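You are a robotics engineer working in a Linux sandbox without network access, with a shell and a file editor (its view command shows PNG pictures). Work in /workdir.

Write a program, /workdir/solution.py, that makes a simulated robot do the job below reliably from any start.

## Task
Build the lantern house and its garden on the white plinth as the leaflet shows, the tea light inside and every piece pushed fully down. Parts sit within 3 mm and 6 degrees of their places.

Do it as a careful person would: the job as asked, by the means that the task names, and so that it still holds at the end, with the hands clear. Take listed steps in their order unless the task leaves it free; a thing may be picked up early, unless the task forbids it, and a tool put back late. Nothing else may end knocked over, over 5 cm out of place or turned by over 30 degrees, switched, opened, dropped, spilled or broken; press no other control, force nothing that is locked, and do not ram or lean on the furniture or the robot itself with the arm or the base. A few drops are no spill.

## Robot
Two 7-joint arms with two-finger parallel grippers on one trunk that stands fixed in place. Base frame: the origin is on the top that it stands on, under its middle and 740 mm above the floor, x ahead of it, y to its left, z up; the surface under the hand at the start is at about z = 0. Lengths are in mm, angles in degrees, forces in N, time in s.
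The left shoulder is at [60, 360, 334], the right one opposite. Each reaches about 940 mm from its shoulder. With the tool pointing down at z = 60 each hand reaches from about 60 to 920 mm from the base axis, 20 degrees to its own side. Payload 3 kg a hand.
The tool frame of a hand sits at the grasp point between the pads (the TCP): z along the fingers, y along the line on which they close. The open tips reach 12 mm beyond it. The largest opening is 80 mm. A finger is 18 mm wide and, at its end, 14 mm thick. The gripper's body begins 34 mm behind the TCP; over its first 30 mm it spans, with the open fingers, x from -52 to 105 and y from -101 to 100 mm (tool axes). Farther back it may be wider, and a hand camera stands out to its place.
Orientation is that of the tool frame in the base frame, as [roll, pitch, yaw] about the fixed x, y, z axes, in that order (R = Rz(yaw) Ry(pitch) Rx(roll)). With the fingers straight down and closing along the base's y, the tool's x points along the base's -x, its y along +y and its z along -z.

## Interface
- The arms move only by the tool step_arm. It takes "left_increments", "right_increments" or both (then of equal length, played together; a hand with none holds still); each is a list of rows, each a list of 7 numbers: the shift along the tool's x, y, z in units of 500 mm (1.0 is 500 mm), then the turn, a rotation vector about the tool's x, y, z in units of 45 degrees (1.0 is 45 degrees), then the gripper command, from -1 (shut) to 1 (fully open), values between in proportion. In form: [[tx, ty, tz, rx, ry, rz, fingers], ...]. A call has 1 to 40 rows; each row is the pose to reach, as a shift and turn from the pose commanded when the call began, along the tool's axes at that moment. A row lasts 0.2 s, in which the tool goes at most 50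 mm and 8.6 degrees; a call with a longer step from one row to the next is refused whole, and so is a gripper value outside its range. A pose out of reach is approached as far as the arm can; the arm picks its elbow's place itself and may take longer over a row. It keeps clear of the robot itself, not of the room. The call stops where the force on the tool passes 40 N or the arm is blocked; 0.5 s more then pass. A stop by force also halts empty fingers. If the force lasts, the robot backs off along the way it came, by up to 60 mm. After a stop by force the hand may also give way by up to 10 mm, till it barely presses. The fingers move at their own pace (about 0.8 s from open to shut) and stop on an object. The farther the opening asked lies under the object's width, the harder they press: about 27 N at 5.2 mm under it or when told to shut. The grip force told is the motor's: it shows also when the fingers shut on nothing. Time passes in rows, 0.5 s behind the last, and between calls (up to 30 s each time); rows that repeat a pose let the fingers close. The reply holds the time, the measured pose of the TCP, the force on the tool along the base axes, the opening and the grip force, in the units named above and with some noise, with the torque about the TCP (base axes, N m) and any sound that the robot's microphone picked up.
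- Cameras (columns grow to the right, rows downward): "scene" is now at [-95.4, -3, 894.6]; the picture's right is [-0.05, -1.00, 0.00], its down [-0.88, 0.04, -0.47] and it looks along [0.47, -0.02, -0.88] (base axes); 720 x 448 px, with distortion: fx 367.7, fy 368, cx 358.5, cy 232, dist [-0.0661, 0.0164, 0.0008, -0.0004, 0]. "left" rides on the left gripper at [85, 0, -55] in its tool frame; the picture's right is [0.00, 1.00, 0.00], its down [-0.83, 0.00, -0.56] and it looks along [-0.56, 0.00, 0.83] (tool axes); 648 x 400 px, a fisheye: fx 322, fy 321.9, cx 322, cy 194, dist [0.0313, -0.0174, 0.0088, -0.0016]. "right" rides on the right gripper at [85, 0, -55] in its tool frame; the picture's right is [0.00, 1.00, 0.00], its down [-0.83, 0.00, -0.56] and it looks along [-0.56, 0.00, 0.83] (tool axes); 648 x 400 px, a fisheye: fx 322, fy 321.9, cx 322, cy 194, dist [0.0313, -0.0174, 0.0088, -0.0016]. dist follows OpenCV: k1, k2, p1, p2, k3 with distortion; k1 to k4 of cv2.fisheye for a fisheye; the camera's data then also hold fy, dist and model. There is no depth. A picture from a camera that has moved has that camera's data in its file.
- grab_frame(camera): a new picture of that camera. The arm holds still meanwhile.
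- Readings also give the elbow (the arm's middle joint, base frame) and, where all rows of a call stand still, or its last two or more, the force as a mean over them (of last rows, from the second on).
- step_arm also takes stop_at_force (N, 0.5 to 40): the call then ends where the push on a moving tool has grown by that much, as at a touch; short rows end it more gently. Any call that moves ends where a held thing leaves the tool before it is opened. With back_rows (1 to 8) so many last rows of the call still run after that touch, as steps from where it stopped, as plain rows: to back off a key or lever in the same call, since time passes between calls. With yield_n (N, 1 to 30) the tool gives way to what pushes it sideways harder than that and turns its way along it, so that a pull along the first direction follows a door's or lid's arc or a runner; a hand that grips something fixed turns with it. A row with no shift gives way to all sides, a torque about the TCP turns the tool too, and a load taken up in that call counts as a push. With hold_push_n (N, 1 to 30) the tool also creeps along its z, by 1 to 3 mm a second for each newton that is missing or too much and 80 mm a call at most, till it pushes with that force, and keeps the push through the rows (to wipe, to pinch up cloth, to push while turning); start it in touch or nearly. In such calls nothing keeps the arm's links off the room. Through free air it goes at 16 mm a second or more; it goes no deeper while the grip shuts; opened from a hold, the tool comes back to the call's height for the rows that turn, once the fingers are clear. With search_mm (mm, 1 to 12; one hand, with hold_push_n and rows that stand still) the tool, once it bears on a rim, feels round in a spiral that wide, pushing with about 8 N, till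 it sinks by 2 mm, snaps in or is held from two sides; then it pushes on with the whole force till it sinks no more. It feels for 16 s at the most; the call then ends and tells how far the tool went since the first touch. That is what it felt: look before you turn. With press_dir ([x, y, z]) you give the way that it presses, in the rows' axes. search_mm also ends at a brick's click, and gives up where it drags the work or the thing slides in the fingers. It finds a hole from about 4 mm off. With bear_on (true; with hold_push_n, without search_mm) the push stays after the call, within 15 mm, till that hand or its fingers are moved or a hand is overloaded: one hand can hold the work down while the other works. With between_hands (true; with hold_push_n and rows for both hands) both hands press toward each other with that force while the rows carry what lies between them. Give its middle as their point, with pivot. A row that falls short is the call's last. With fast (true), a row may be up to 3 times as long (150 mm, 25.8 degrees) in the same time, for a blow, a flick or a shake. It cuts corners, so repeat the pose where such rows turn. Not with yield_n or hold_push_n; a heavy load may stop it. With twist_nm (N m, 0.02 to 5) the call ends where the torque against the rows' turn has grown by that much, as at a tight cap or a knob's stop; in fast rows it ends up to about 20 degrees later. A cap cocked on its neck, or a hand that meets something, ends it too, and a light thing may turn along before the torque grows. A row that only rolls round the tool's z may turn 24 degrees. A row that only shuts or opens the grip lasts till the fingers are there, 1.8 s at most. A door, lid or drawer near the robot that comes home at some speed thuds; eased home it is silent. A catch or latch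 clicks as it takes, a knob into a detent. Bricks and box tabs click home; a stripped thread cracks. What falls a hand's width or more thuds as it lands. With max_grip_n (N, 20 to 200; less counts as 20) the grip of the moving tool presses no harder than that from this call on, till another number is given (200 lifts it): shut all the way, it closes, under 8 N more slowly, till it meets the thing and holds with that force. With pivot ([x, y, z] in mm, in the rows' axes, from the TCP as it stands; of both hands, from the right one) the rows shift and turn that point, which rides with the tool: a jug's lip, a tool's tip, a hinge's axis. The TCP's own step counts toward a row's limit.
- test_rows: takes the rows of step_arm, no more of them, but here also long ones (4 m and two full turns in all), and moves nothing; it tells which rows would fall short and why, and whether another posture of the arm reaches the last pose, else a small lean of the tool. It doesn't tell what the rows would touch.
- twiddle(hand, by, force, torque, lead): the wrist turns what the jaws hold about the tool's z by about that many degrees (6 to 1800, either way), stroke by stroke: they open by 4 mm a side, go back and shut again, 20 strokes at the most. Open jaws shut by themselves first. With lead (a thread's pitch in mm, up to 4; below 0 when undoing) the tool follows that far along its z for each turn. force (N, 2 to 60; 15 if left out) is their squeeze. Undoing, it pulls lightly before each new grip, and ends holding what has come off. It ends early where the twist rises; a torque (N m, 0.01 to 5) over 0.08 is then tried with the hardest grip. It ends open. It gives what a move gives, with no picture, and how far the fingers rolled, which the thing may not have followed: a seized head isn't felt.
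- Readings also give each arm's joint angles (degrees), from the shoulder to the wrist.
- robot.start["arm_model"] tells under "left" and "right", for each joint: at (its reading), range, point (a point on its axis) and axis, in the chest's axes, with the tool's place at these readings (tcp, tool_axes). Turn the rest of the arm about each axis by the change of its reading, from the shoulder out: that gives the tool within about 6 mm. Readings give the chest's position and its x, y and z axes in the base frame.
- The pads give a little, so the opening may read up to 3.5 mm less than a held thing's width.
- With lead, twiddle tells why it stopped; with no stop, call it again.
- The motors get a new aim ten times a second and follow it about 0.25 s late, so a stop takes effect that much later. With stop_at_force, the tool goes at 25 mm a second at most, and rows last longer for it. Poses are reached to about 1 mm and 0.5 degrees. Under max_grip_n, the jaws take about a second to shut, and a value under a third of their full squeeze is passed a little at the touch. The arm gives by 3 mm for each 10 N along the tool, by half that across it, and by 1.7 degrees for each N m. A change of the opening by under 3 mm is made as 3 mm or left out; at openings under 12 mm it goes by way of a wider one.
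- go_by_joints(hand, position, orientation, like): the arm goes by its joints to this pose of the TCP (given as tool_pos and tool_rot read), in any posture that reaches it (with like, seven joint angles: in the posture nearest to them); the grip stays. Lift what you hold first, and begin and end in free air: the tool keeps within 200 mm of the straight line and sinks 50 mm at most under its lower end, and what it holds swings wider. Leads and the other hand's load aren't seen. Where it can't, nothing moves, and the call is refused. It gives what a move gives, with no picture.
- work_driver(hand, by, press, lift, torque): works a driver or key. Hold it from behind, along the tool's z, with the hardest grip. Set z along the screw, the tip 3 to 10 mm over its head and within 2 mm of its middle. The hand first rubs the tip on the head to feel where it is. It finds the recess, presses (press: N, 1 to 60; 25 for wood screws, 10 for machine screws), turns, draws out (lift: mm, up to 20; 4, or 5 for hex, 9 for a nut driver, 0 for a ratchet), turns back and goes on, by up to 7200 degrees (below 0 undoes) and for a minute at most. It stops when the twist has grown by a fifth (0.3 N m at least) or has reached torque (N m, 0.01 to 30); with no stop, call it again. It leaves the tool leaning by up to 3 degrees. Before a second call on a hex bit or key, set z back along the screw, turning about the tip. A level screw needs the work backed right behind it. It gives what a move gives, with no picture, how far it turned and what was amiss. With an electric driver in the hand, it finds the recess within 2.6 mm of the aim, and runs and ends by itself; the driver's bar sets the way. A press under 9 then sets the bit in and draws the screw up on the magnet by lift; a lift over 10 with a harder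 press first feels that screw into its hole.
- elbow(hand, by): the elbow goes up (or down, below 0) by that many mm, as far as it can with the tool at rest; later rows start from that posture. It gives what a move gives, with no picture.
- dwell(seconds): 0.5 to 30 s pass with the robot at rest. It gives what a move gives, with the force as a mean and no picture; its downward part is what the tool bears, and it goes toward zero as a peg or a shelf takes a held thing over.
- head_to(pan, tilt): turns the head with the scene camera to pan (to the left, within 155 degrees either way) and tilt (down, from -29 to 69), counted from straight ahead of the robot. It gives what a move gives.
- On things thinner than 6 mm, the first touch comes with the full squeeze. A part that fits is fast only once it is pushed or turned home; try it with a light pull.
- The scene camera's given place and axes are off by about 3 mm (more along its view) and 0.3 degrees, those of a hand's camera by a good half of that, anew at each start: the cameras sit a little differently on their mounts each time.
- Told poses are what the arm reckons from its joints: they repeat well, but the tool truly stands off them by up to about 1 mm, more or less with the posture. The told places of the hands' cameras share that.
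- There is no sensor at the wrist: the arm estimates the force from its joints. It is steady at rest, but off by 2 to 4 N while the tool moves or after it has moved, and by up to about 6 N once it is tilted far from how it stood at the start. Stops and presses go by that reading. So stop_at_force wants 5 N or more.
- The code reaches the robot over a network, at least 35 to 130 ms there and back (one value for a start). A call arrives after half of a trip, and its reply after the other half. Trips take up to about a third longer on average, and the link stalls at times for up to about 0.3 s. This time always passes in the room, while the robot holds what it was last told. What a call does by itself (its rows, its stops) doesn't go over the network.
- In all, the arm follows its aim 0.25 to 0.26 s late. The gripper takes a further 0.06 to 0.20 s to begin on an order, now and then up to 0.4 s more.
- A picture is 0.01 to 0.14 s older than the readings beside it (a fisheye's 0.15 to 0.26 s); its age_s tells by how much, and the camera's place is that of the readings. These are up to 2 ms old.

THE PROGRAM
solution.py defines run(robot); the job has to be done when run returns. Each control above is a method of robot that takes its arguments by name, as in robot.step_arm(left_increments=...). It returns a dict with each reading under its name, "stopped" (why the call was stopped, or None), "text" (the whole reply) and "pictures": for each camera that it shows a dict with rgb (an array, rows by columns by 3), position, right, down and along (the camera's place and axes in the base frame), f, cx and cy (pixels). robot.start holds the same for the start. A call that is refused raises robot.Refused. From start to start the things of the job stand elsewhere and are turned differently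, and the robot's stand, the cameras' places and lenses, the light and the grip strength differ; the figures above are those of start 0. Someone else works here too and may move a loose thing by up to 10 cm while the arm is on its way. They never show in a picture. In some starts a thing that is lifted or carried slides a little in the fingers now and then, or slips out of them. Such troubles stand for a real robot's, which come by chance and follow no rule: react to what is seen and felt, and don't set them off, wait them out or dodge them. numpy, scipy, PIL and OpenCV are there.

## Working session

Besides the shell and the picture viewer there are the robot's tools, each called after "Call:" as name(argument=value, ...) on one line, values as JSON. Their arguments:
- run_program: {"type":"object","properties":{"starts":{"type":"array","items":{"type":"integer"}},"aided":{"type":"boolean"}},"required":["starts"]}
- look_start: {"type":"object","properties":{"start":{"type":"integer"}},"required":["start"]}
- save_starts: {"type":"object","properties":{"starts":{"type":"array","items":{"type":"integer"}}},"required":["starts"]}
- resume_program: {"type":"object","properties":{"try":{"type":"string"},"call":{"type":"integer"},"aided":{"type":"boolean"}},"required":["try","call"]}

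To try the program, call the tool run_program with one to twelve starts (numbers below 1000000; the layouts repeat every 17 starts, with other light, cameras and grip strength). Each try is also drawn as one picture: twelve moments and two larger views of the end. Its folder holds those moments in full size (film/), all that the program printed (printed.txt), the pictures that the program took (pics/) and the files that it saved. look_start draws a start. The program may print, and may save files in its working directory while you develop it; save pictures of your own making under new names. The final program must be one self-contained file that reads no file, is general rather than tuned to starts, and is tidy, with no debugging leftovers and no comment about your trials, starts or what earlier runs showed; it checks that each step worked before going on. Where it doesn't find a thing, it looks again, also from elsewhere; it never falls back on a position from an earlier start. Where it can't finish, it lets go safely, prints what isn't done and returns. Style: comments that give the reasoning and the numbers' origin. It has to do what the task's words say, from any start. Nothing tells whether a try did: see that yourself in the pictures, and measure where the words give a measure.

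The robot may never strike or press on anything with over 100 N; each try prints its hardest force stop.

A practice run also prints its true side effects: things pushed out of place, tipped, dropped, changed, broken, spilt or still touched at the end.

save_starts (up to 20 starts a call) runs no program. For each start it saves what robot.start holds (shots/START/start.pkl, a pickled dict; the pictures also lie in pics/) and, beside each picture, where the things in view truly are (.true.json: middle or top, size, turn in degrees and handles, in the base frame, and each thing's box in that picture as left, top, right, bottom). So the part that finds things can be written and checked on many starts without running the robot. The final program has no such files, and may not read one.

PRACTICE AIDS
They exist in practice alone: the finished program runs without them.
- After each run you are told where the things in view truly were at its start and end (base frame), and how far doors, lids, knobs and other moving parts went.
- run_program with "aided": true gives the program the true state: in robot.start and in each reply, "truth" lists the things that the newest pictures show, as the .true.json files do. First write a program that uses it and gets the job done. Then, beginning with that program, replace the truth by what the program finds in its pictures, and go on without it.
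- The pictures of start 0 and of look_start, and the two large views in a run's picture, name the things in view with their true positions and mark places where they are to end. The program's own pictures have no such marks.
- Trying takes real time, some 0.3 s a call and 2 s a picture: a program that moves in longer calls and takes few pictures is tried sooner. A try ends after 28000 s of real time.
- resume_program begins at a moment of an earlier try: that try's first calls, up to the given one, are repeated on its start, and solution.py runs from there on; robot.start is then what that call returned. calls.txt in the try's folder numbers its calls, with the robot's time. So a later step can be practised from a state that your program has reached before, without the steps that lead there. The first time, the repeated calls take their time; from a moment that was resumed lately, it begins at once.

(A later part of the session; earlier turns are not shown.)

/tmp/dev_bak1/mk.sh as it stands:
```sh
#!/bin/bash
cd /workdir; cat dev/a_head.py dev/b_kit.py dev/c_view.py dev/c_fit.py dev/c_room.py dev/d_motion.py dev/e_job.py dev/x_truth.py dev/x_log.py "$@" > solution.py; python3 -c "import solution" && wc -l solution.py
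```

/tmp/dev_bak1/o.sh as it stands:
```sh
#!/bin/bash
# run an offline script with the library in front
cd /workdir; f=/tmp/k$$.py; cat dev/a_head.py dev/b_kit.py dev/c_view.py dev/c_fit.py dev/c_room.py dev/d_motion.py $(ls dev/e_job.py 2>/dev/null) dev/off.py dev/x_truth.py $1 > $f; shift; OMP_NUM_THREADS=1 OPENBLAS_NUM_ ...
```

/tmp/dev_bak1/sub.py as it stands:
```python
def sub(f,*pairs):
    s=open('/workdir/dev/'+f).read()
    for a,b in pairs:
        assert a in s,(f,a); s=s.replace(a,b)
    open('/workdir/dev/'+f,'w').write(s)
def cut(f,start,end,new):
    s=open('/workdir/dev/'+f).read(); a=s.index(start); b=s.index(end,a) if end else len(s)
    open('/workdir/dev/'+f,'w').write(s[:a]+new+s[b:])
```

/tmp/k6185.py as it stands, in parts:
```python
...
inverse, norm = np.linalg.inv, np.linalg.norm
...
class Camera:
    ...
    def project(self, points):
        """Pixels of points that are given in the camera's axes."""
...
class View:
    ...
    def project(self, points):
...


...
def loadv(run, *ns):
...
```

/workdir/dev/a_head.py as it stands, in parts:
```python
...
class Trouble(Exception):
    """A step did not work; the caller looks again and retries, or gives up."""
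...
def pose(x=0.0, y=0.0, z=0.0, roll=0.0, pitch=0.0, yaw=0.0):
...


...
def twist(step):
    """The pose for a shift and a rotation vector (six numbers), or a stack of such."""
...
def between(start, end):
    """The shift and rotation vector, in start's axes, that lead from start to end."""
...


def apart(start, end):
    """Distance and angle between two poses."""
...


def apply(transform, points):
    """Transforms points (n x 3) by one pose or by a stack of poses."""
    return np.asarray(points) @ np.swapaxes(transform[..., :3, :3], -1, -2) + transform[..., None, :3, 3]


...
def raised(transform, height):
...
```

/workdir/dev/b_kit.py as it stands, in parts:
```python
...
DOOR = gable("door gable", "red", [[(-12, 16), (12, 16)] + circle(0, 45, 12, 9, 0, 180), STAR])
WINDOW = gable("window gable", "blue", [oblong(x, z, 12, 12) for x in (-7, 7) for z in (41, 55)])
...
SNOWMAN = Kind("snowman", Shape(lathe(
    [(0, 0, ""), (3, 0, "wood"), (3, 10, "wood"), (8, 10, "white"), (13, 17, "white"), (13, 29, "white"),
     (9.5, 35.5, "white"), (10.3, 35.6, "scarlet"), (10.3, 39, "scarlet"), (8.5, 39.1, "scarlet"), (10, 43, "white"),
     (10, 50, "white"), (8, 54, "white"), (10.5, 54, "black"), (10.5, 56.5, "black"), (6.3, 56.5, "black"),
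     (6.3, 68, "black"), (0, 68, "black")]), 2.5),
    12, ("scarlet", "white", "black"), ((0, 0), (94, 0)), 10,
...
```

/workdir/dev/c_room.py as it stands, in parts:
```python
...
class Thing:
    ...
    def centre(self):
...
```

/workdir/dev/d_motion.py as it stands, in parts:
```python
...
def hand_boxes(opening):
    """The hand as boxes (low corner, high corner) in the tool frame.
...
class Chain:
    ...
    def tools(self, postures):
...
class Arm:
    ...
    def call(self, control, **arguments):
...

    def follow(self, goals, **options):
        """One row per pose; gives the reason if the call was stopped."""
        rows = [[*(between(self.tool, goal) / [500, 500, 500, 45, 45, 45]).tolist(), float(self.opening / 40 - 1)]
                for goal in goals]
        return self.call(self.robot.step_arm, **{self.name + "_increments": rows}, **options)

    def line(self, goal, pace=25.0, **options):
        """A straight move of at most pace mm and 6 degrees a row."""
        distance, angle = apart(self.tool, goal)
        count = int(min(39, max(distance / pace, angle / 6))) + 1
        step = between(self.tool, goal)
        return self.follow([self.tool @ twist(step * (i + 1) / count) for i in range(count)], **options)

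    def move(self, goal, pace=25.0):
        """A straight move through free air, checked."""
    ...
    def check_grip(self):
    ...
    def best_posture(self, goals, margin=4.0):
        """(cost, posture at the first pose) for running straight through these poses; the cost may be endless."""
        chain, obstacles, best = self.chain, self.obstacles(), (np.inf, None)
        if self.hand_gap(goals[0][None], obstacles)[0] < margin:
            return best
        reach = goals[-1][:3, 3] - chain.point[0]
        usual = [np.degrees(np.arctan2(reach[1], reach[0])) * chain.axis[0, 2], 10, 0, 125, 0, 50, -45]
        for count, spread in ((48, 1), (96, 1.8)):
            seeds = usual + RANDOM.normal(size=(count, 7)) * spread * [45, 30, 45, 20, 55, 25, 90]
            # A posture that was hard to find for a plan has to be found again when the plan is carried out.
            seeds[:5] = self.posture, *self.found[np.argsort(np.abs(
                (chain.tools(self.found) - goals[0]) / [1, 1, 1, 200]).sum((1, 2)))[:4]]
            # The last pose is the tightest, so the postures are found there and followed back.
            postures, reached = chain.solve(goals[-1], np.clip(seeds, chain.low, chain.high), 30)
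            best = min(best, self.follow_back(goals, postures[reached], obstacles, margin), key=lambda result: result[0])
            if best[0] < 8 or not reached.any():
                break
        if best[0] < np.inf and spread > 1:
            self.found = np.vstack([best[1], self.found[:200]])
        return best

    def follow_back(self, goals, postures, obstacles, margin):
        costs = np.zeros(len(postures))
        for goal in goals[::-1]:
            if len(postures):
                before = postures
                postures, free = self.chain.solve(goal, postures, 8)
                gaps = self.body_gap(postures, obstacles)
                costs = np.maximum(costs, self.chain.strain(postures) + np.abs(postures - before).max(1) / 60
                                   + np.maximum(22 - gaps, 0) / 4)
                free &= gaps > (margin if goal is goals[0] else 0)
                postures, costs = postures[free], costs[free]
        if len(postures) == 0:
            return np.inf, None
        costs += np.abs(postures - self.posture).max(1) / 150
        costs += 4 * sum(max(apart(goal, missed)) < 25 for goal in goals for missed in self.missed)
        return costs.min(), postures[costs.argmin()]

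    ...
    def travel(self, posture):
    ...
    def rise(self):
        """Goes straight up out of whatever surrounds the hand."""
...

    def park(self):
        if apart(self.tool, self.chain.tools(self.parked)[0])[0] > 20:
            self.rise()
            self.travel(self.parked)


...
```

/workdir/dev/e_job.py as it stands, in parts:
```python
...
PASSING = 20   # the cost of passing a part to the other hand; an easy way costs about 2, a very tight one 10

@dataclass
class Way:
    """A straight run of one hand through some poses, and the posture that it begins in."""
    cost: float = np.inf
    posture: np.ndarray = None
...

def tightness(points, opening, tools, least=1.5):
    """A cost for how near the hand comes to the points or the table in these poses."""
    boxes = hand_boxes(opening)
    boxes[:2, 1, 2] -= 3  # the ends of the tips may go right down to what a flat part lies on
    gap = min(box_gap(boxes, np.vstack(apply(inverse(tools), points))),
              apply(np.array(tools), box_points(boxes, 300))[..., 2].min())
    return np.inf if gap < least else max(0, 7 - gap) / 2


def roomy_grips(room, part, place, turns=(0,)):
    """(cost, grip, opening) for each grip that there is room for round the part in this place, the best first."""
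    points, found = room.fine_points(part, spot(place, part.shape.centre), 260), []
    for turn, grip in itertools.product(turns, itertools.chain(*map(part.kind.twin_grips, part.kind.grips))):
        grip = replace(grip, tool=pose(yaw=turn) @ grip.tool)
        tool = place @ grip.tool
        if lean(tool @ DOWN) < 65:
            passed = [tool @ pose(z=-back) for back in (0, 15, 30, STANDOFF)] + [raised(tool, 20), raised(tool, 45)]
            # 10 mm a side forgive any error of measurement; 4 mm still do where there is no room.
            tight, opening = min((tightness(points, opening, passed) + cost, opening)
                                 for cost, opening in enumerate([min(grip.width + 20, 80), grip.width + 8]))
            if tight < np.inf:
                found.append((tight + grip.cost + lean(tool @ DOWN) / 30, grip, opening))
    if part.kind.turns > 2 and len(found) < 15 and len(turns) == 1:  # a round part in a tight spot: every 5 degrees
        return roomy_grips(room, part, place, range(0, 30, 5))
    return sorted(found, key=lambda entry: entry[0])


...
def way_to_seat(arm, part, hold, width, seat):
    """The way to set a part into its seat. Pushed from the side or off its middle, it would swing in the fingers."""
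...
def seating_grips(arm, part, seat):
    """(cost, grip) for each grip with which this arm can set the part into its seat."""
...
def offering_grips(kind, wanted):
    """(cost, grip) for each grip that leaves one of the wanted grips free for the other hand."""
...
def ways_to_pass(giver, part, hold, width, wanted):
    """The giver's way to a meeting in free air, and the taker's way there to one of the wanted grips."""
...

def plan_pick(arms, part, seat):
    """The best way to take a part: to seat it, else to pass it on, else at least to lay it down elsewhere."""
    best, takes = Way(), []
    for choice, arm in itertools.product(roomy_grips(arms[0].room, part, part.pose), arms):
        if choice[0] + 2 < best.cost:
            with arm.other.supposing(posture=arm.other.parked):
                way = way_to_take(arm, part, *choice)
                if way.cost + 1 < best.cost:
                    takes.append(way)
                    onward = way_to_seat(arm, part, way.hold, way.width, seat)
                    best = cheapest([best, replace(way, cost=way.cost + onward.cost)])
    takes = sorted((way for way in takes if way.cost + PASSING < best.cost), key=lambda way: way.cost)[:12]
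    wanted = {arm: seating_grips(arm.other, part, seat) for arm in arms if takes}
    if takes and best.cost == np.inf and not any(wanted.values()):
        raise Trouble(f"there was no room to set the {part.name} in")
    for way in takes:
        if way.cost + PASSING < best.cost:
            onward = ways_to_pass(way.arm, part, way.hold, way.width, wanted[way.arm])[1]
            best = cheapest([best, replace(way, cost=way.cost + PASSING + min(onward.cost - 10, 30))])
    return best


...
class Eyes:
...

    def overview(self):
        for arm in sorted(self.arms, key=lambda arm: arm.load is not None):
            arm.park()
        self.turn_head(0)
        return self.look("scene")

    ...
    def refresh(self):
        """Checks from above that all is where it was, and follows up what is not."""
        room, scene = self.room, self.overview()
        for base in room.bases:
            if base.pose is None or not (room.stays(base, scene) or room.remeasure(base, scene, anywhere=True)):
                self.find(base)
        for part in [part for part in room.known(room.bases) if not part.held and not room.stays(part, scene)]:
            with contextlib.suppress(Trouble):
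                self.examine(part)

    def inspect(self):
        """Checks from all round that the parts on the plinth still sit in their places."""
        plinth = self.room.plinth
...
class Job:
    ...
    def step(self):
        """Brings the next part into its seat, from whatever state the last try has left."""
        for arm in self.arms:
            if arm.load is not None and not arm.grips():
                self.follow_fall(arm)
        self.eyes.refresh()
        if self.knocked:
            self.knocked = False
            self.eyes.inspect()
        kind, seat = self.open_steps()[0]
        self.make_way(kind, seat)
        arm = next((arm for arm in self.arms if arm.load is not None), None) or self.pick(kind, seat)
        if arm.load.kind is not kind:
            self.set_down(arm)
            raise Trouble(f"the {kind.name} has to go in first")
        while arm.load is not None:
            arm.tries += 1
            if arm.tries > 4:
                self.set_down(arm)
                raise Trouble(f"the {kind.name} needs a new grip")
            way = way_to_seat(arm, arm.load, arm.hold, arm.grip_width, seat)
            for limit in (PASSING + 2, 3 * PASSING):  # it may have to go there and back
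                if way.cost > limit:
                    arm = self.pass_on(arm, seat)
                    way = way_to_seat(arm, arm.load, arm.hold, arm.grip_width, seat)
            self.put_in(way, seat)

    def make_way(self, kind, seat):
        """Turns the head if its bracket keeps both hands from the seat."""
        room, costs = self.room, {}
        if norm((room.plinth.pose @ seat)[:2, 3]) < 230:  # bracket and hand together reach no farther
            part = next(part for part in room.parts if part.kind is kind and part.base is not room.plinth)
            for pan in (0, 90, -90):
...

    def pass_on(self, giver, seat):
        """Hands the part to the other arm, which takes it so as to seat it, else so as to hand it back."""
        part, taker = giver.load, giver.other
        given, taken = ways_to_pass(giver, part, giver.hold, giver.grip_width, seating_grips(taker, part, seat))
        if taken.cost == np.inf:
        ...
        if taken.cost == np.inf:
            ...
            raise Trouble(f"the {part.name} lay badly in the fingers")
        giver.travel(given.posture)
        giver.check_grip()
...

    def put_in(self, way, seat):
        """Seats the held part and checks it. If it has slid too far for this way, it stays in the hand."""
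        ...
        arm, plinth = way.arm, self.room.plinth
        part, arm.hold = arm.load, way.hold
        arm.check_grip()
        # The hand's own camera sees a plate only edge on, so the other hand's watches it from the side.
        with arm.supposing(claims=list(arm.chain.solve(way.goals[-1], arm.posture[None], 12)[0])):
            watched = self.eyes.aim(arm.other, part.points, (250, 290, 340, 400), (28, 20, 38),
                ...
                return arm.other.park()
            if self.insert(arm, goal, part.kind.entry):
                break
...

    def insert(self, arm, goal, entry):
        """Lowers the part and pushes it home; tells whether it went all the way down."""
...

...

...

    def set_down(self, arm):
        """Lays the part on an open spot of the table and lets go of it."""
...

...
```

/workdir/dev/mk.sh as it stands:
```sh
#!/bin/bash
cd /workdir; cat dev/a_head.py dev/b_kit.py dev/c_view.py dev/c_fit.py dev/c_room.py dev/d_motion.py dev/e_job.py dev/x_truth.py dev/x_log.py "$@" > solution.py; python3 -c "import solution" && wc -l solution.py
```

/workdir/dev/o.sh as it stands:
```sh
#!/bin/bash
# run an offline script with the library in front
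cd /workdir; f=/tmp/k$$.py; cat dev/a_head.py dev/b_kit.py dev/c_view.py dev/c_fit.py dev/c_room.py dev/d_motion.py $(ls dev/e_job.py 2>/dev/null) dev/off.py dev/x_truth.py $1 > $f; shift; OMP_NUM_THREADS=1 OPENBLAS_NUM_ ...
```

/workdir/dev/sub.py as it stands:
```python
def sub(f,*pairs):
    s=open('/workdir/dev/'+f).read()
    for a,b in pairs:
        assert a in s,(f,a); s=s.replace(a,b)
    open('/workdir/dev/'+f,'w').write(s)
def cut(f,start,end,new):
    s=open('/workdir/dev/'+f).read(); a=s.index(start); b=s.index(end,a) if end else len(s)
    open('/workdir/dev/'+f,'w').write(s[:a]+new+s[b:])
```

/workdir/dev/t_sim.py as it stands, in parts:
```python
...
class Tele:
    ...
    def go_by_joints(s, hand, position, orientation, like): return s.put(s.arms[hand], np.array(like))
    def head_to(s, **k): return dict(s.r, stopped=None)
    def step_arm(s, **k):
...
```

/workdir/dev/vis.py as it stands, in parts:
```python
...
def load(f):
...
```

```bash
cd /workdir; for f in runs/031_*/log.txt; do echo $f; grep -A4 "hold snowman" $f | grep -v "step_arm\|take w\|pass \|^--" | cut -c1-135 | grep "hold snow\|stop_a"; grep "confirm snowman" $f | cut -c1-140|tail -1; done | head -70
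```

```text
runs/031_start35/log.txt
  hold snowman [603, 604] [s0.93 c0.90 g0.24 e0.60] [ 0.7 -0.2  0.1 -0.1 -0.5 -0.8] w 25.1 TRUE d [-0.5 -0.4 -0. ] tilt 59
  hold snowman [617, 618] [s0.76 c0.89 g0.58 e0.78] [-0.1  0.8  1.   0.3 -0.2 -0.2] w 12.3 TRUE d [-0.7 -0.1  0.1] tilt 1
      #621 {'stop_a': 6} [-0.   0.3 -0.9  0.   0.1 -0.1] f [1.6 0.4 1.5] t 1176.1
  confirm snowman [633, 636, 639, 642] True [s0.78 c0.89 g0.42 e0.75] [-0.1 -0.  -0.2 -0.  -0.   0. ] 0.3 TRUE d [-0.4 -0.2 -0.2] tilt 0
runs/031_start38/log.txt
  hold snowman [604, 605] [s0.76 c0.84 g0.33 e0.76] [ 1.4 -0.3 -0.8  0.2 -1.6  0.4] w 12.6 TRUE d [-0.7  2.3  0.5] tilt 1
      #608 {'stop_a': 6} [ 0.2  0.1 -0.4  0.1 -0.   0.4] f [0.1 1.1 0.8] t 1167.2
  confirm snowman [624, 627, 630, 633] True [s0.81 c0.88 g0.33 e0.71] [ 0.2 -0.2 -0.2  0.   0.  -0. ] 0.4 TRUE d [-0.6  1.1 -0.1] tilt 0
runs/031_start39/log.txt
  hold snowman [556, 557] [s0.75 c0.83 g0.54 e0.76] [-0.7  0.  -0.3  0.1 -0.7 -0.3] w 12.2 TRUE d [-0.6 -0.2 -0.1] tilt 0
      #560 {'stop_a': 6} [ 0.6  0.3 -9.7 -0.   0.4 -0. ] f [-2.2 -0.4 -0.6] t 1014.5
  hold snowman [576, 577] [s0.76 c0.84 g0.50 e0.78] [-1.  -0.4 -1.  -0.2  4.6 -0.1] w 12.4 TRUE d [-0.5  0.1 -0.2] tilt 5
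      #580 {'stop_a': 6} [ 0.2 -0.1  0.2 -0.1  0.2 -0.3] f [-1.8  0.  -2.6] t 1058.7
  confirm snowman [592, 595, 598, 601] True [s0.84 c0.88 g0.39 e0.72] [ 0.2  0.  -0.2 -0.   0.  -0. ] 0.3 TRUE d [-0.9 -0.1 -0.1] tilt 0
runs/031_start40/log.txt
  hold snowman [639, 640] [s0.74 c0.83 g0.58 e0.74] [ 0.3 -0.6  0.5  0.1 -0.9 -0.3] w 12.1 TRUE d [-1.  -0.4 -0.1] tilt 1
      #643 {'stop_a': 6} [-0.5 -0.  -0.4 -0.2  0.  -0.1] f [-0.5  1.7  1.9] t 1195.0
  confirm snowman [658, 661, 664, 667] True [s0.83 c0.87 g0.43 e0.73] [-0.2 -0.2 -0.1 -0.  -0.  -0.1] 0.3 TRUE d [-0.7 -1.2 -0.1] tilt 0
runs/031_start41/log.txt
  hold snowman [552, 553] [s0.73 c0.90 g0.58 e0.76] [ 0.4 -0.7 -0.6  0.  -0.7  0.5] w 12.5 TRUE d [-0.8  0.8 -1. ] tilt 1
      #556 {'stop_a': 6} [-0.1  0.3  0.2 -0.1  0.   0. ] f [-0.2  1.3  0.7] t 1011.8
  confirm snowman [569, 572, 575, 578] True [s0.79 c0.88 g0.37 e0.76] [-0.2 -0.3 -0.3  0.   0.  -0. ] 0.5 TRUE d [-1.3 -0.1 -0.1] tilt 0
runs/031_start43/log.txt
  hold snowman [596, 597] [s0.73 c0.90 g0.03 e0.64] [-1.7  0.4  1.2 -0.5 -0.1  0.4] w 25.2 TRUE d [ 0.  -1.6 -0.7] tilt 45
  hold snowman [610, 611] [s0.75 c0.85 g0.52 e0.75] [ 0.3  0.2  0.6 -0.2 -0.4 -0. ] w 12.2 TRUE d [-0.8 -0.5 -0.5] tilt 0
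      #614 {'stop_a': 6} [-0.1  0.2 -0.1  0.1  0.   0.1] f [-0.5 -1.  -0.4] t 1130.8
  confirm snowman [629, 632, 635, 638] True [s0.72 c0.89 g0.41 e0.69] [-0.1  0.3 -0.1  0.   0.   0.2] 0.3 TRUE d [-1.8  1.2 -0.1] tilt 0
runs/031_start44/log.txt
  hold snowman [738, 739] [s0.94 c0.91 g0.57 e0.67] [-1.2  0.2 -0.   0.1 -4.  -0.2] w 25.2 TRUE d [-0.7  0.3  0.1] tilt 68
  hold snowman [760, 761] [s0.78 c0.84 g0.56 e0.75] [ 1.2  0.9 -0.8 -0.2  0.  -0.2] w 12.4 TRUE d [-1.1  1.3 -0. ] tilt 1
      #764 {'stop_a': 6} [ 2.9 -0.4 -8.7 -0.1  0.1  0.1] f [-1.2 -0.9  1. ] t 1497.5
  hold snowman [780, 781] [s0.70 c0.84 g0.54 e0.75] [-0.9 -0.2 -1.3 -0.7  6.5 -1.6] w 12.6 TRUE d [-1.1  1.5  0.1] tilt 8
  hold snowman [798, 799] [s0.71 c0.79 g0.44 e0.74] [-0.4 -1.4 -0.2  0.4 -0.4  0.6] w 12.6 TRUE d [-1.   0.6 -0.3] tilt 2
      #802 {'stop_a': 6} [ 2.1  0.9 -9.1 -0.2 -0.1  0.2] f [-0.6 -0.5 -1.4] t 1597.1
  hold snowman [818, 819] [s0.76 c0.80 g0.43 e0.70] [-2.3  0.3 -1.3  0.6 10.4  0.7] w 12.8 TRUE d [-0.3  0.1 -0.1] tilt 12
  hold snowman [828, 829] [s0.77 c0.79 g0.44 e0.70] [-0.8  0.1  0.8 -0.1  0.1 -0.1] w 12.8 TRUE d [-1.5 -0.  -0.2] tilt 1
      #832 {'stop_a': 6} [-0.4  0.2 -9.1 -0.2  0.3 -0.2] f [-2.7 -0.9  0. ] t 1659.9
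  confirm snowman [847, 850, 853, 856] True [s0.82 c0.79 g0.28 e0.70] [-0.5 -0.1 -0.2 -0.  -0.   0.1] 0.6 TRUE d [-0.7  0.7 -0.1] tilt 0
runs/031_start45/log.txt
  hold snowman [581, 582] [s0.75 c0.88 g0.43 e0.77] [ 0.6  0.6 -0.8  0.4 -0.7 -0.3] w 12.7 TRUE d [ 0.7 -0.8  0.5] tilt 1
      #585 {'stop_a': 6} [ 0.2  0.1 -0.   0.1 -0.2 -0.3] f [ 0.2 -0.2  0.8] t 1069.4
  confirm snowman [596, 599, 603, 606] True [s0.80 c0.90 g0.41 e0.76] [ 0.1 -0.2 -0.2 -0.  -0.  -0.1] 0.4 TRUE d [ 0.9 -0.2 -0.2] tilt 0
runs/031_start47/log.txt
  hold snowman [815, 816] [s0.73 c0.83 g0.56 e0.77] [ 1.6 -0.2 -0.4 -0.3 -0.3 -0.3] w 12.2 TRUE d [-1.6  1.6 -0.4] tilt 0
      #819 {'stop_a': 6} [-0.5 -0.3 -0.5  0.1  0.2 -0.1] f [0.1 2.2 0.3] t 1492.4
  confirm snowman [836, 839, 842, 845] True [s0.81 c0.83 g0.25 e0.71] [ 0.1  0.3 -0.2  0.  -0.   0.2] 0.3 TRUE d [ 0.1  0.2 -0.1] tilt 0
runs/031_start48/log.txt
runs/031_start49/log.txt
  hold snowman [651, 652] [s0.74 c0.86 g0.60 e0.74] [ 0.8 -0.2 -1.1 -0.5 -0.8 -0.3] w 12.9 TRUE d [-0.2 -0.3  0.2] tilt 1
      #655 {'stop_a': 6} [ 0.2  0.1 -0.2  0.  -0.2  0.3] f [-0.1  0.1 -1. ] t 1229.7
  confirm snowman [667, 670, 673, 676] True [s0.76 c0.79 g0.44 e0.73] [ 0.1 -0.5 -0.2  0.   0.   0.1] 0.6 TRUE d [-0.2 -0.1 -0.1] tilt 0
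runs/031_start50/log.txt
  hold snowman [576, 577] [s0.96 c0.91 g0.67 e0.66] [ 5.6  0.9  3.6  0.  -2.3 -0.2] w 11.0 TRUE d [-0.9 -1.6  0.1] tilt 3
      #580 {'stop_a': 6} [ 0.2  0.1  0.3  0.2 -0.   0.1] f [-0.3  0.5 -2.5] t 1059.4
  confirm snowman [592, 595, 598, 601] True [s0.78 c0.88 g0.42 e0.73] [-0.   0.  -0.2  0.  -0.  -0.1] 0.2 TRUE d [-2.1 -0.1 -0.2] tilt 0
```

```bash
cd /workdir; cat > /tmp/ed.py <<'E'
from sub import *
sub('a_head.py',
('''def apply(transform, points):''','''def strides(start, end, pace):
    """Poses along the straight way to the end, at most pace mm and 6 degrees apart as far as 40 of them allow."""
    distance, angle = apart(start, end)
    count = int(min(39, max(distance / pace, angle / 6))) + 1
    return list(start @ twist(np.outer(np.arange(1, count + 1) / count, between(start, end))))


def apply(transform, points):'''))
sub('d_motion.py',
('''    def follow(self, goals, **options):
        """One row per pose; gives the reason if the call was stopped."""
        rows = [[*(between(self.tool, goal) / [500, 500, 500, 45, 45, 45]).tolist(), float(self.opening / 40 - 1)]
                for goal in goals]
        return self.call(self.robot.step_arm, **{self.name + "_increments": rows}, **options)

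    def line(self, goal, pace=25.0, **options):
        """A straight move of at most pace mm and 6 degrees a row."""
        distance, angle = apart(self.tool, goal)
        count = int(min(39, max(distance / pace, angle / 6))) + 1
        step = between(self.tool, goal)
        return self.follow([self.tool @ twist(step * (i + 1) / count) for i in range(count)], **options)
''','''    def rows(self, goals):
        steps = [between(self.tool, goal) / [500, 500, 500, 45, 45, 45] for goal in goals]
        return {self.name + "_increments": [[*step.tolist(), float(self.opening / 40 - 1)] for step in steps]}

    def follow(self, goals, **options):
        """One row per pose; gives the reason if the call was stopped."""
        return self.call(self.robot.step_arm, **self.rows(goals), **options)

    def line(self, goal, pace=25.0, **options):
        return self.follow(strides(self.tool, goal, pace), **options)

    def rehearse(self, goal):
        """Asks the robot whether it would go straight there and back, as it picks its elbow's place itself."""
        rows = self.rows(strides(self.tool, goal, 10) + strides(goal, self.tool, 10))
        if "would fall short: row" in self.robot.test_rows(**rows)["text"]:
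            self.missed += [self.tool, goal]
            raise Trouble(f"the {self.name} arm would not get all the way")
'''),
('''        reach = goals[-1][:3, 3] - chain.point[0]
''','''        run = goals[:1] + [tool for start, end in zip(goals, goals[1:]) for tool in strides(start, end, 35)]
        reach = goals[-1][:3, 3] - chain.point[0]
'''),
('''            best = min(best, self.follow_back(goals, postures[reached], obstacles, margin), key=lambda result: result[0])
''','''            best = min(best, self.follow_back(run, postures[reached], obstacles, margin), key=lambda result: result[0])
'''),
('''                                   + np.maximum(22 - gaps, 0) / 4)
                free &= gaps > (margin if goal is goals[0] else 0)
''','''                                   + np.maximum(22 - gaps, 0) / 4 + np.maximum(8 - gaps, 0))
                free &= gaps > (margin if goal is goals[0] else 2)
'''),
('''    def park(self):
        if apart(self.tool, self.chain.tools(self.parked)[0])[0] > 20:
            self.rise()
            self.travel(self.parked)
''','''    def park(self, may_ask=True):
        """Goes to its parking posture. If that fails, the other arm is asked out of the way first."""
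        try:
            if apart(self.tool, self.chain.tools(self.parked)[0])[0] > 20:
                self.rise()
                self.travel(self.parked)
        except Trouble:
            if not may_ask:
                raise
            self.other.park(may_ask=False)
            self.park(may_ask=False)
'''))
sub('e_job.py',
('''def tightness(points, opening, tools, least=1.5):
    """A cost for how near the hand comes to the points or the table in these poses."""
    boxes = hand_boxes(opening)
    boxes[:2, 1, 2] -= 3  # the ends of the tips may go right down to what a flat part lies on
''','''def tightness(points, opening, tools, least=1.5, dip=3):
    """A cost for how near the hand, less the last mm of its tips (dip), comes to the points or the table."""
    boxes = hand_boxes(opening)
    boxes[:2, 1, 2] -= dip
'''),
('''    for turn, grip in itertools.product(turns, itertools.chain(''','''    dip = 3 if np.ptp(part.shape.corners[:, 1]) < 5 else 0  # only for a plate do the tips go right down to the ground
    for turn, grip in itertools.product(turns, itertools.chain('''),
('tightness(points, opening, passed) + cost','tightness(points, opening, passed, dip=dip) + cost'),
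('''def plan_pick(arms, part, seat):''','''def plan_pass(giver, seat, limit):
    """Ways to pass the held part on, if that costs less than the limit. It may have to change hands three times."""
    part, best = giver.load, (Way(), Way())
    for passes, seater in enumerate((giver.other, giver, giver.other), 1):
        if passes * PASSING + 2 < limit:
            wanted = seating_grips(seater, part, seat)
            for _ in range(passes - 1):
                wanted = offering_grips(part.kind, wanted)
            given, taken = ways_to_pass(giver, part, giver.hold, giver.grip_width, wanted)
            if passes * PASSING + taken.cost - EASY_MEETING < limit:
                best, limit = (given, taken), passes * PASSING + taken.cost - EASY_MEETING
    return best


def plan_pick(arms, part, seat):'''),
('min(onward.cost - 10, 30)','min(onward.cost - EASY_MEETING, 30)'),
('''

@dataclass
class Way:''','''EASY_MEETING = 10  # what the ways of both hands cost in an easy passing; that much is part of PASSING


@dataclass
class Way:'''),
('''                self.examine(part)

    def examine(self, part):''','''                self.examine(part)
        self.park_arms()

    def examine(self, part):'''),
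('''    def overview(self):
        for arm in sorted(self.arms, key=lambda arm: arm.load is not None):
            arm.park()
''','''    def park_arms(self):
        for arm in sorted(self.arms, key=lambda arm: arm.load is not None):
            arm.park()

    def overview(self):
        self.park_arms()
'''),
('''            way = way_to_seat(arm, arm.load, arm.hold, arm.grip_width, seat)
            for limit in (PASSING + 2, 3 * PASSING):  # it may have to go there and back
                if way.cost > limit:
                    arm = self.pass_on(arm, seat)
                    way = way_to_seat(arm, arm.load, arm.hold, arm.grip_width, seat)
            self.put_in(way, seat)
''','''            way = way_to_seat(arm, arm.load, arm.hold, arm.grip_width, seat)
            for _ in range(3):
                given, taken = plan_pass(arm, seat, way.cost)
                if taken.arm is None:
                    break
                arm = self.pass_on(given, taken)
                way = way_to_seat(arm, arm.load, arm.hold, arm.grip_width, seat)
            if way.cost == np.inf:
                self.set_down(arm)
                raise Trouble(f"the {kind.name} lay badly in the fingers")
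            self.put_in(way, seat)
'''),
('''        part, arm.hold = arm.load, way.hold
        arm.check_grip()
''','''        part, arm.hold = arm.load, way.hold
        arm.check_grip()
        arm.rehearse(way.goals[-1])
'''))
cut('e_job.py','    def pass_on(self, giver, seat):','        giver.travel(given.posture)','''    def pass_on(self, given, taken):
        """Hands the held part to the other arm, and gives that arm."""
        giver, taker, part = given.arm, taken.arm, given.arm.load
''')
cut('e_job.py','    def insert(self, arm, goal, entry):','    def set_down(self, arm):','''    def insert(self, arm, goal):
        """Lowers the part and pushes it home; tells whether it went all the way down."""
        kind, down = arm.load.kind, (-goal[2, :3]).tolist()
        along, across = 1.5 * (goal @ arm.hold)[:3, :2].T
        # A search spiral (None) finds a fixed slot, but drags a loose one along, which is then tried for from either
        # side. It also tilts a tall part on a peg in the fingers, so with a round part it comes last.
        asides = [along, -along, across, -across, None] if kind.turns > 2 else [None, across, -across]

        def height():
            return arm.tool[2, 3] - goal[2, 3]

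        def lift_to(aside):
            arm.line(raised(arm.tool, 4), 2)
            arm.line(raised(pose(*aside) @ goal, height()), 2)

        def lower():
            arm.line(raised(arm.tool, -max(height(), 0)), 4, stop_at_force=6)

        arm.move(raised(goal, kind.entry + 15), 10)
        arm.move(raised(goal, kind.entry + 3), 4)
        arm.line(goal, 4, stop_at_force=6)
        while height() > 2.5:
            # The plinth slides from about 5 N on, so the part is coaxed in with no more than that.
            before = height()
            arm.follow([arm.tool] * 8, hold_push_n=5, press_dir=down)
            if height() < before - 1:
                lower()
            elif not asides:
                lift_to([0, 0, 0])
                return False
            elif (aside := asides.pop(0)) is None:
                arm.follow([arm.tool] * 3, hold_push_n=8, search_mm=3, press_dir=down)
            else:
                lift_to(aside)
                lower()
            arm.check_grip()
        # The arm gives by 3 mm for 10 N, so aiming 4 mm too deep, slowly, is a firm push without a blow.
        arm.line(raised(arm.tool, -max(height(), 0) - 4), 1)
        home = height() < 2.5
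        arm.line(raised(arm.tool, 3 + max(height(), 0)), 1)
        return home

''')
sub('e_job.py',('self.insert(arm, goal, part.kind.entry)','self.insert(arm, goal)'))
E
PYTHONPATH=dev python3 /tmp/ed.py; sed -n 1,14p dev/e_job.py; python3 - <<'E'
import pickle,glob,collections
for f in glob.glob('/workdir/runs/*/reach.pkl'):
    out,_=pickle.load(open(f,'rb')); c=collections.Counter(t[:60] for _,_,t in out); print(f,[k for k,_ in c.most_common(50) if 'would fall short: row' not in k][:3], len(out), sum('would fall short: row' in t for _,_,t in out))
    print([t for _,_,t in out if 'would fall short: row' not in t][:1])
E
```

```text
# ---------------------------------------------------------------------------
# Planning: which arm takes a part, with which grip, and how it sets it in
# ---------------------------------------------------------------------------

STANDOFF = 55  # the hand camera has all of a part in sight from this far before the grip
HOVER = 30     # a part is measured this far above where it could first touch
LET_GO = 10    # how much wider than a part the fingers open to leave it
PASSING = 20   # the cost of passing a part to the other hand; an easy way costs about 2, a very tight one 10
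EASY_MEETING = 10  # what the ways of both hands cost in an easy passing; that much is part of PASSING


@dataclass
/workdir/runs/018_start5/reach.pkl ['every row is in reach'] 260 226
['every row is in reach']
```

```bash
cd /workdir; cat > /tmp/ed.py <<'E'
from sub import *
sub('d_motion.py',('"would fall short: row" in','"fall short" in'))
sub('e_job.py',('''        arm.line(raised(arm.tool, -max(height(), 0) - 4), 1)
        home = height() < 2.5
        arm.line(raised(arm.tool, 3 + max(height(), 0)), 1)
''','''        aim = min(height(), 0) - 4
        arm.line(raised(arm.tool, aim - height()), 1)
        home = height() < 2.5
        arm.line(raised(arm.tool, height() - aim - 1), 1)  # rows count from the aim, so this leaves a light push
'''),
('''STANDOFF = 55  # the hand camera has all of a part in sight from this far before the grip
HOVER = 30     # a part is measured this far above where it could first touch
LET_GO = 10    # how much wider than a part the fingers open to leave it
PASSING = 20   # the''','''STANDOFF = 55      # the hand camera has all of a part in sight from this far before the grip
HOVER = 30         # a part is measured this far above where it could first touch
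LET_GO = 10        # how much wider than a part the fingers open to leave it
PASSING = 20       # the'''))
E
PYTHONPATH=dev python3 /tmp/ed.py; (dev/o.sh dev/t_sim.py '[13,14,4]' > /tmp/a.txt 2>&1 & dev/o.sh dev/t_sim.py '[10,15,16]' > /tmp/b.txt 2>&1; wait); cat /tmp/a.txt /tmp/b.txt
```

```text
Traceback (most recent call last):
  File "/tmp/k8219.py", line 2401, in <module>
    t0 = time.time(); P = job.room.plinth.pose; s = simulate(job)
                                                    ~~~~~~~~^^^^^
  File "/tmp/k8219.py", line 2387, in simulate
    try: job.step(); break
         ~~~~~~~~^^
  File "/tmp/k8219.py", line 1923, in step
    self.put_in(way, seat)
    ~~~~~~~~~~~^^^^^^^^^^^
  File "/tmp/k8219.py", line 2047, in put_in
    arm.rehearse(way.goals[-1])
    ~~~~~~~~~~~~^^^^^^^^^^^^^^^
  File "/tmp/k8219.py", line 1192, in rehearse
    if "fall short" in self.robot.test_rows(**rows)["text"]:
                       ^^^^^^^^^^^^^^^^^^^^
AttributeError: 'Tele' object has no attribute 'test_rows'
Traceback (most recent call last):
  File "/tmp/k8220.py", line 2401, in <module>
    t0 = time.time(); P = job.room.plinth.pose; s = simulate(job)
                                                    ~~~~~~~~^^^^^
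  File "/tmp/k8220.py", line 2387, in simulate
    try: job.step(); break
         ~~~~~~~~^^
  File "/tmp/k8220.py", line 1923, in step
    self.put_in(way, seat)
    ~~~~~~~~~~~^^^^^^^^^^^
  File "/tmp/k8220.py", line 2047, in put_in
    arm.rehearse(way.goals[-1])
    ~~~~~~~~~~~~^^^^^^^^^^^^^^^
  File "/tmp/k8220.py", line 1192, in rehearse
    if "fall short" in self.robot.test_rows(**rows)["text"]:
                       ^^^^^^^^^^^^^^^^^^^^
AttributeError: 'Tele' object has no attribute 'test_rows'
```

```bash
cd /workdir; PYTHONPATH=dev python3 - <<'E'
from sub import *
sub('t_sim.py',("    def head_to(s","    def test_rows(s, **k): return dict(text='')\n    def head_to(s"))
E
sed '/^if __name__/,$d' dev/t_sim.py | cat - dev/t_why.py > /tmp/simw.py
(dev/o.sh dev/t_sim.py '[13,14,4]' > /tmp/a.txt 2>&1 & dev/o.sh dev/t_sim.py '[10,15,16]' > /tmp/b.txt 2>&1; wait); cat /tmp/a.txt /tmp/b.txt
```

```text
13 [ 247. -112.] -173 176s tea R11 sideL12 ~ ~ darkL12 paleR52 PASS_ON ~ PASS_ON PASS_ON pickR14 ~ snowL24 PASS_ON
14 [257. -65.] -16 133s pickR19 ~ ~ pickL10 ~ ~ snowL24 PASS_ON
4 [247. -52.] 179 114s chimR15 darkR10 paleR16 pickR13 ~ ~
10 [ 234. -103.] -86 132s ~ ~ ~ chimR10 paleR13 ~ ~ ~ pickR27 ~ ~ H pickR12 ~ ~
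15 [297.  81.] -88 118s tea L20 ~ sideR56 PASS_ON PASS_ON ~ pickR13
16 [262.  27.] 15 100s ~ ~ ~ snowR22 PASS_ON
```

```bash
cd /workdir; dev/mk.sh; grep "hold snowman\|locate.* snowman\|hold door\|hold window\|locate door\|locate window" runs/031_start41/log.txt runs/031_start35/log.txt | cut -c1-90; ls /workdir/*.png /tmp/*leaf* 2>/dev/null | head
```

```text
2295 solution.py
runs/031_start41/log.txt:  locate* snowman [7] True [s0.51 c0.56 g0.30 e0.85] [ 318.3 -278
runs/031_start41/log.txt:  locate door gable [73] True [s0.92 c0.88 g0.84 e0.79] [-0.  -0.
runs/031_start41/log.txt:  locate door gable [73, 78] True [s0.92 c0.89 g0.81 e0.79] [-0.2
runs/031_start41/log.txt:  hold door gable [88, 89] [s0.88 c0.80 g0.29 e0.71] [ 2.  -0.5 -
runs/031_start41/log.txt:  locate window gable [110] True [s0.92 c0.86 g0.83 e0.84] [-0.2 
runs/031_start41/log.txt:  locate window gable [110, 115] True [s0.92 c0.89 g0.82 e0.81] [
runs/031_start41/log.txt:  hold window gable [126, 127] [s0.87 c0.87 g0.59 e0.84] [-0.2 -0
runs/031_start41/log.txt:  locate* snowman [531, 534] True [s0.84 c0.81 g0.66 e0.79] [ 315
runs/031_start41/log.txt:  locate snowman [531, 534] True [s0.83 c0.81 g0.66 e0.80] [ 315.
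runs/031_start41/log.txt:  locate snowman [531, 534, 541] True [s0.81 c0.82 g0.70 e0.77] [
runs/031_start41/log.txt:  hold snowman [552, 553] [s0.73 c0.90 g0.58 e0.76] [ 0.4 -0.7 -0
runs/031_start35/log.txt:  locate* snowman [7] True [s0.83 c0.79 g0.62 e0.81] [ 333.1 -152
runs/031_start35/log.txt:  locate door gable [73] True [s0.92 c0.86 g0.81 e0.77] [ 0.3 -0.
runs/031_start35/log.txt:  locate door gable [73, 80] True [s0.92 c0.88 g0.80 e0.77] [-0.3
runs/031_start35/log.txt:  hold door gable [91, 92] [s0.88 c0.87 g0.76 e0.73] [-1.4 -0.5  
runs/031_start35/log.txt:  locate window gable [110] True [s0.92 c0.87 g0.78 e0.84] [-0.1 
runs/031_start35/log.txt:  locate window gable [110, 117] True [s0.92 c0.87 g0.75 e0.81] [
runs/031_start35/log.txt:  hold window gable [128, 129] [s0.87 c0.86 g0.78 e0.82] [-0.5  0
runs/031_start35/log.txt:  locate* snowman [581, 584] True [s0.97 c0.92 g0.82 e0.81] [ 333
runs/031_start35/log.txt:  locate snowman [581, 584] True [s0.98 c0.92 g0.82 e0.81] [ 333.
runs/031_start35/log.txt:  locate snowman [581, 584, 591] True [s0.99 c0.93 g0.82 e0.76] [
runs/031_start35/log.txt:  hold snowman [603, 604] [s0.93 c0.90 g0.24 e0.60] [ 0.7 -0.2  0
runs/031_start35/log.txt:  hold snowman [617, 618] [s0.76 c0.89 g0.58 e0.78] [-0.1  0.8  1
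```

```bash
cd /workdir; cat > /tmp/t.py <<'E'
def crop(v,t,size=240,f=1.1):
    c=v.project(t.centre[None])[0]; r=t.shape.radius*v.camera.focal[0]/norm(t.centre-v.eye)*f; k=size/2/r
    M=np.array([[-k,0,size/2+k*c[0]],[0,-k,size/2+k*c[1]]])
    return cv2.warpAffine(np.clip(255*(v.raw/255)**0.7,0,255).astype(np.uint8)[...,::-1],M,(size,size),flags=cv2.INTER_CUBIC)
rows=[]
def row(run,ns,kind):
    out=[]
    for n in ns:
        job,(v,)=loadv(run,n); out.append(crop(v,part(job,kind)))
    return out
rows.append(row('031_start41',(531,534,569,572,575,578),SNOWMAN))
rows.append(row('031_start41',(73,88,126),DOOR)+row('031_start41',(110,126,127),WINDOW))
rows.append(row('031_start35',(73,91,128),DOOR)+row('031_start35',(110,128,129),WINDOW))
cv2.imwrite('/tmp/v.png',np.vstack([np.hstack(r) for r in rows]))
E
dev/o.sh /tmp/t.py
```

```text
(no output)
```

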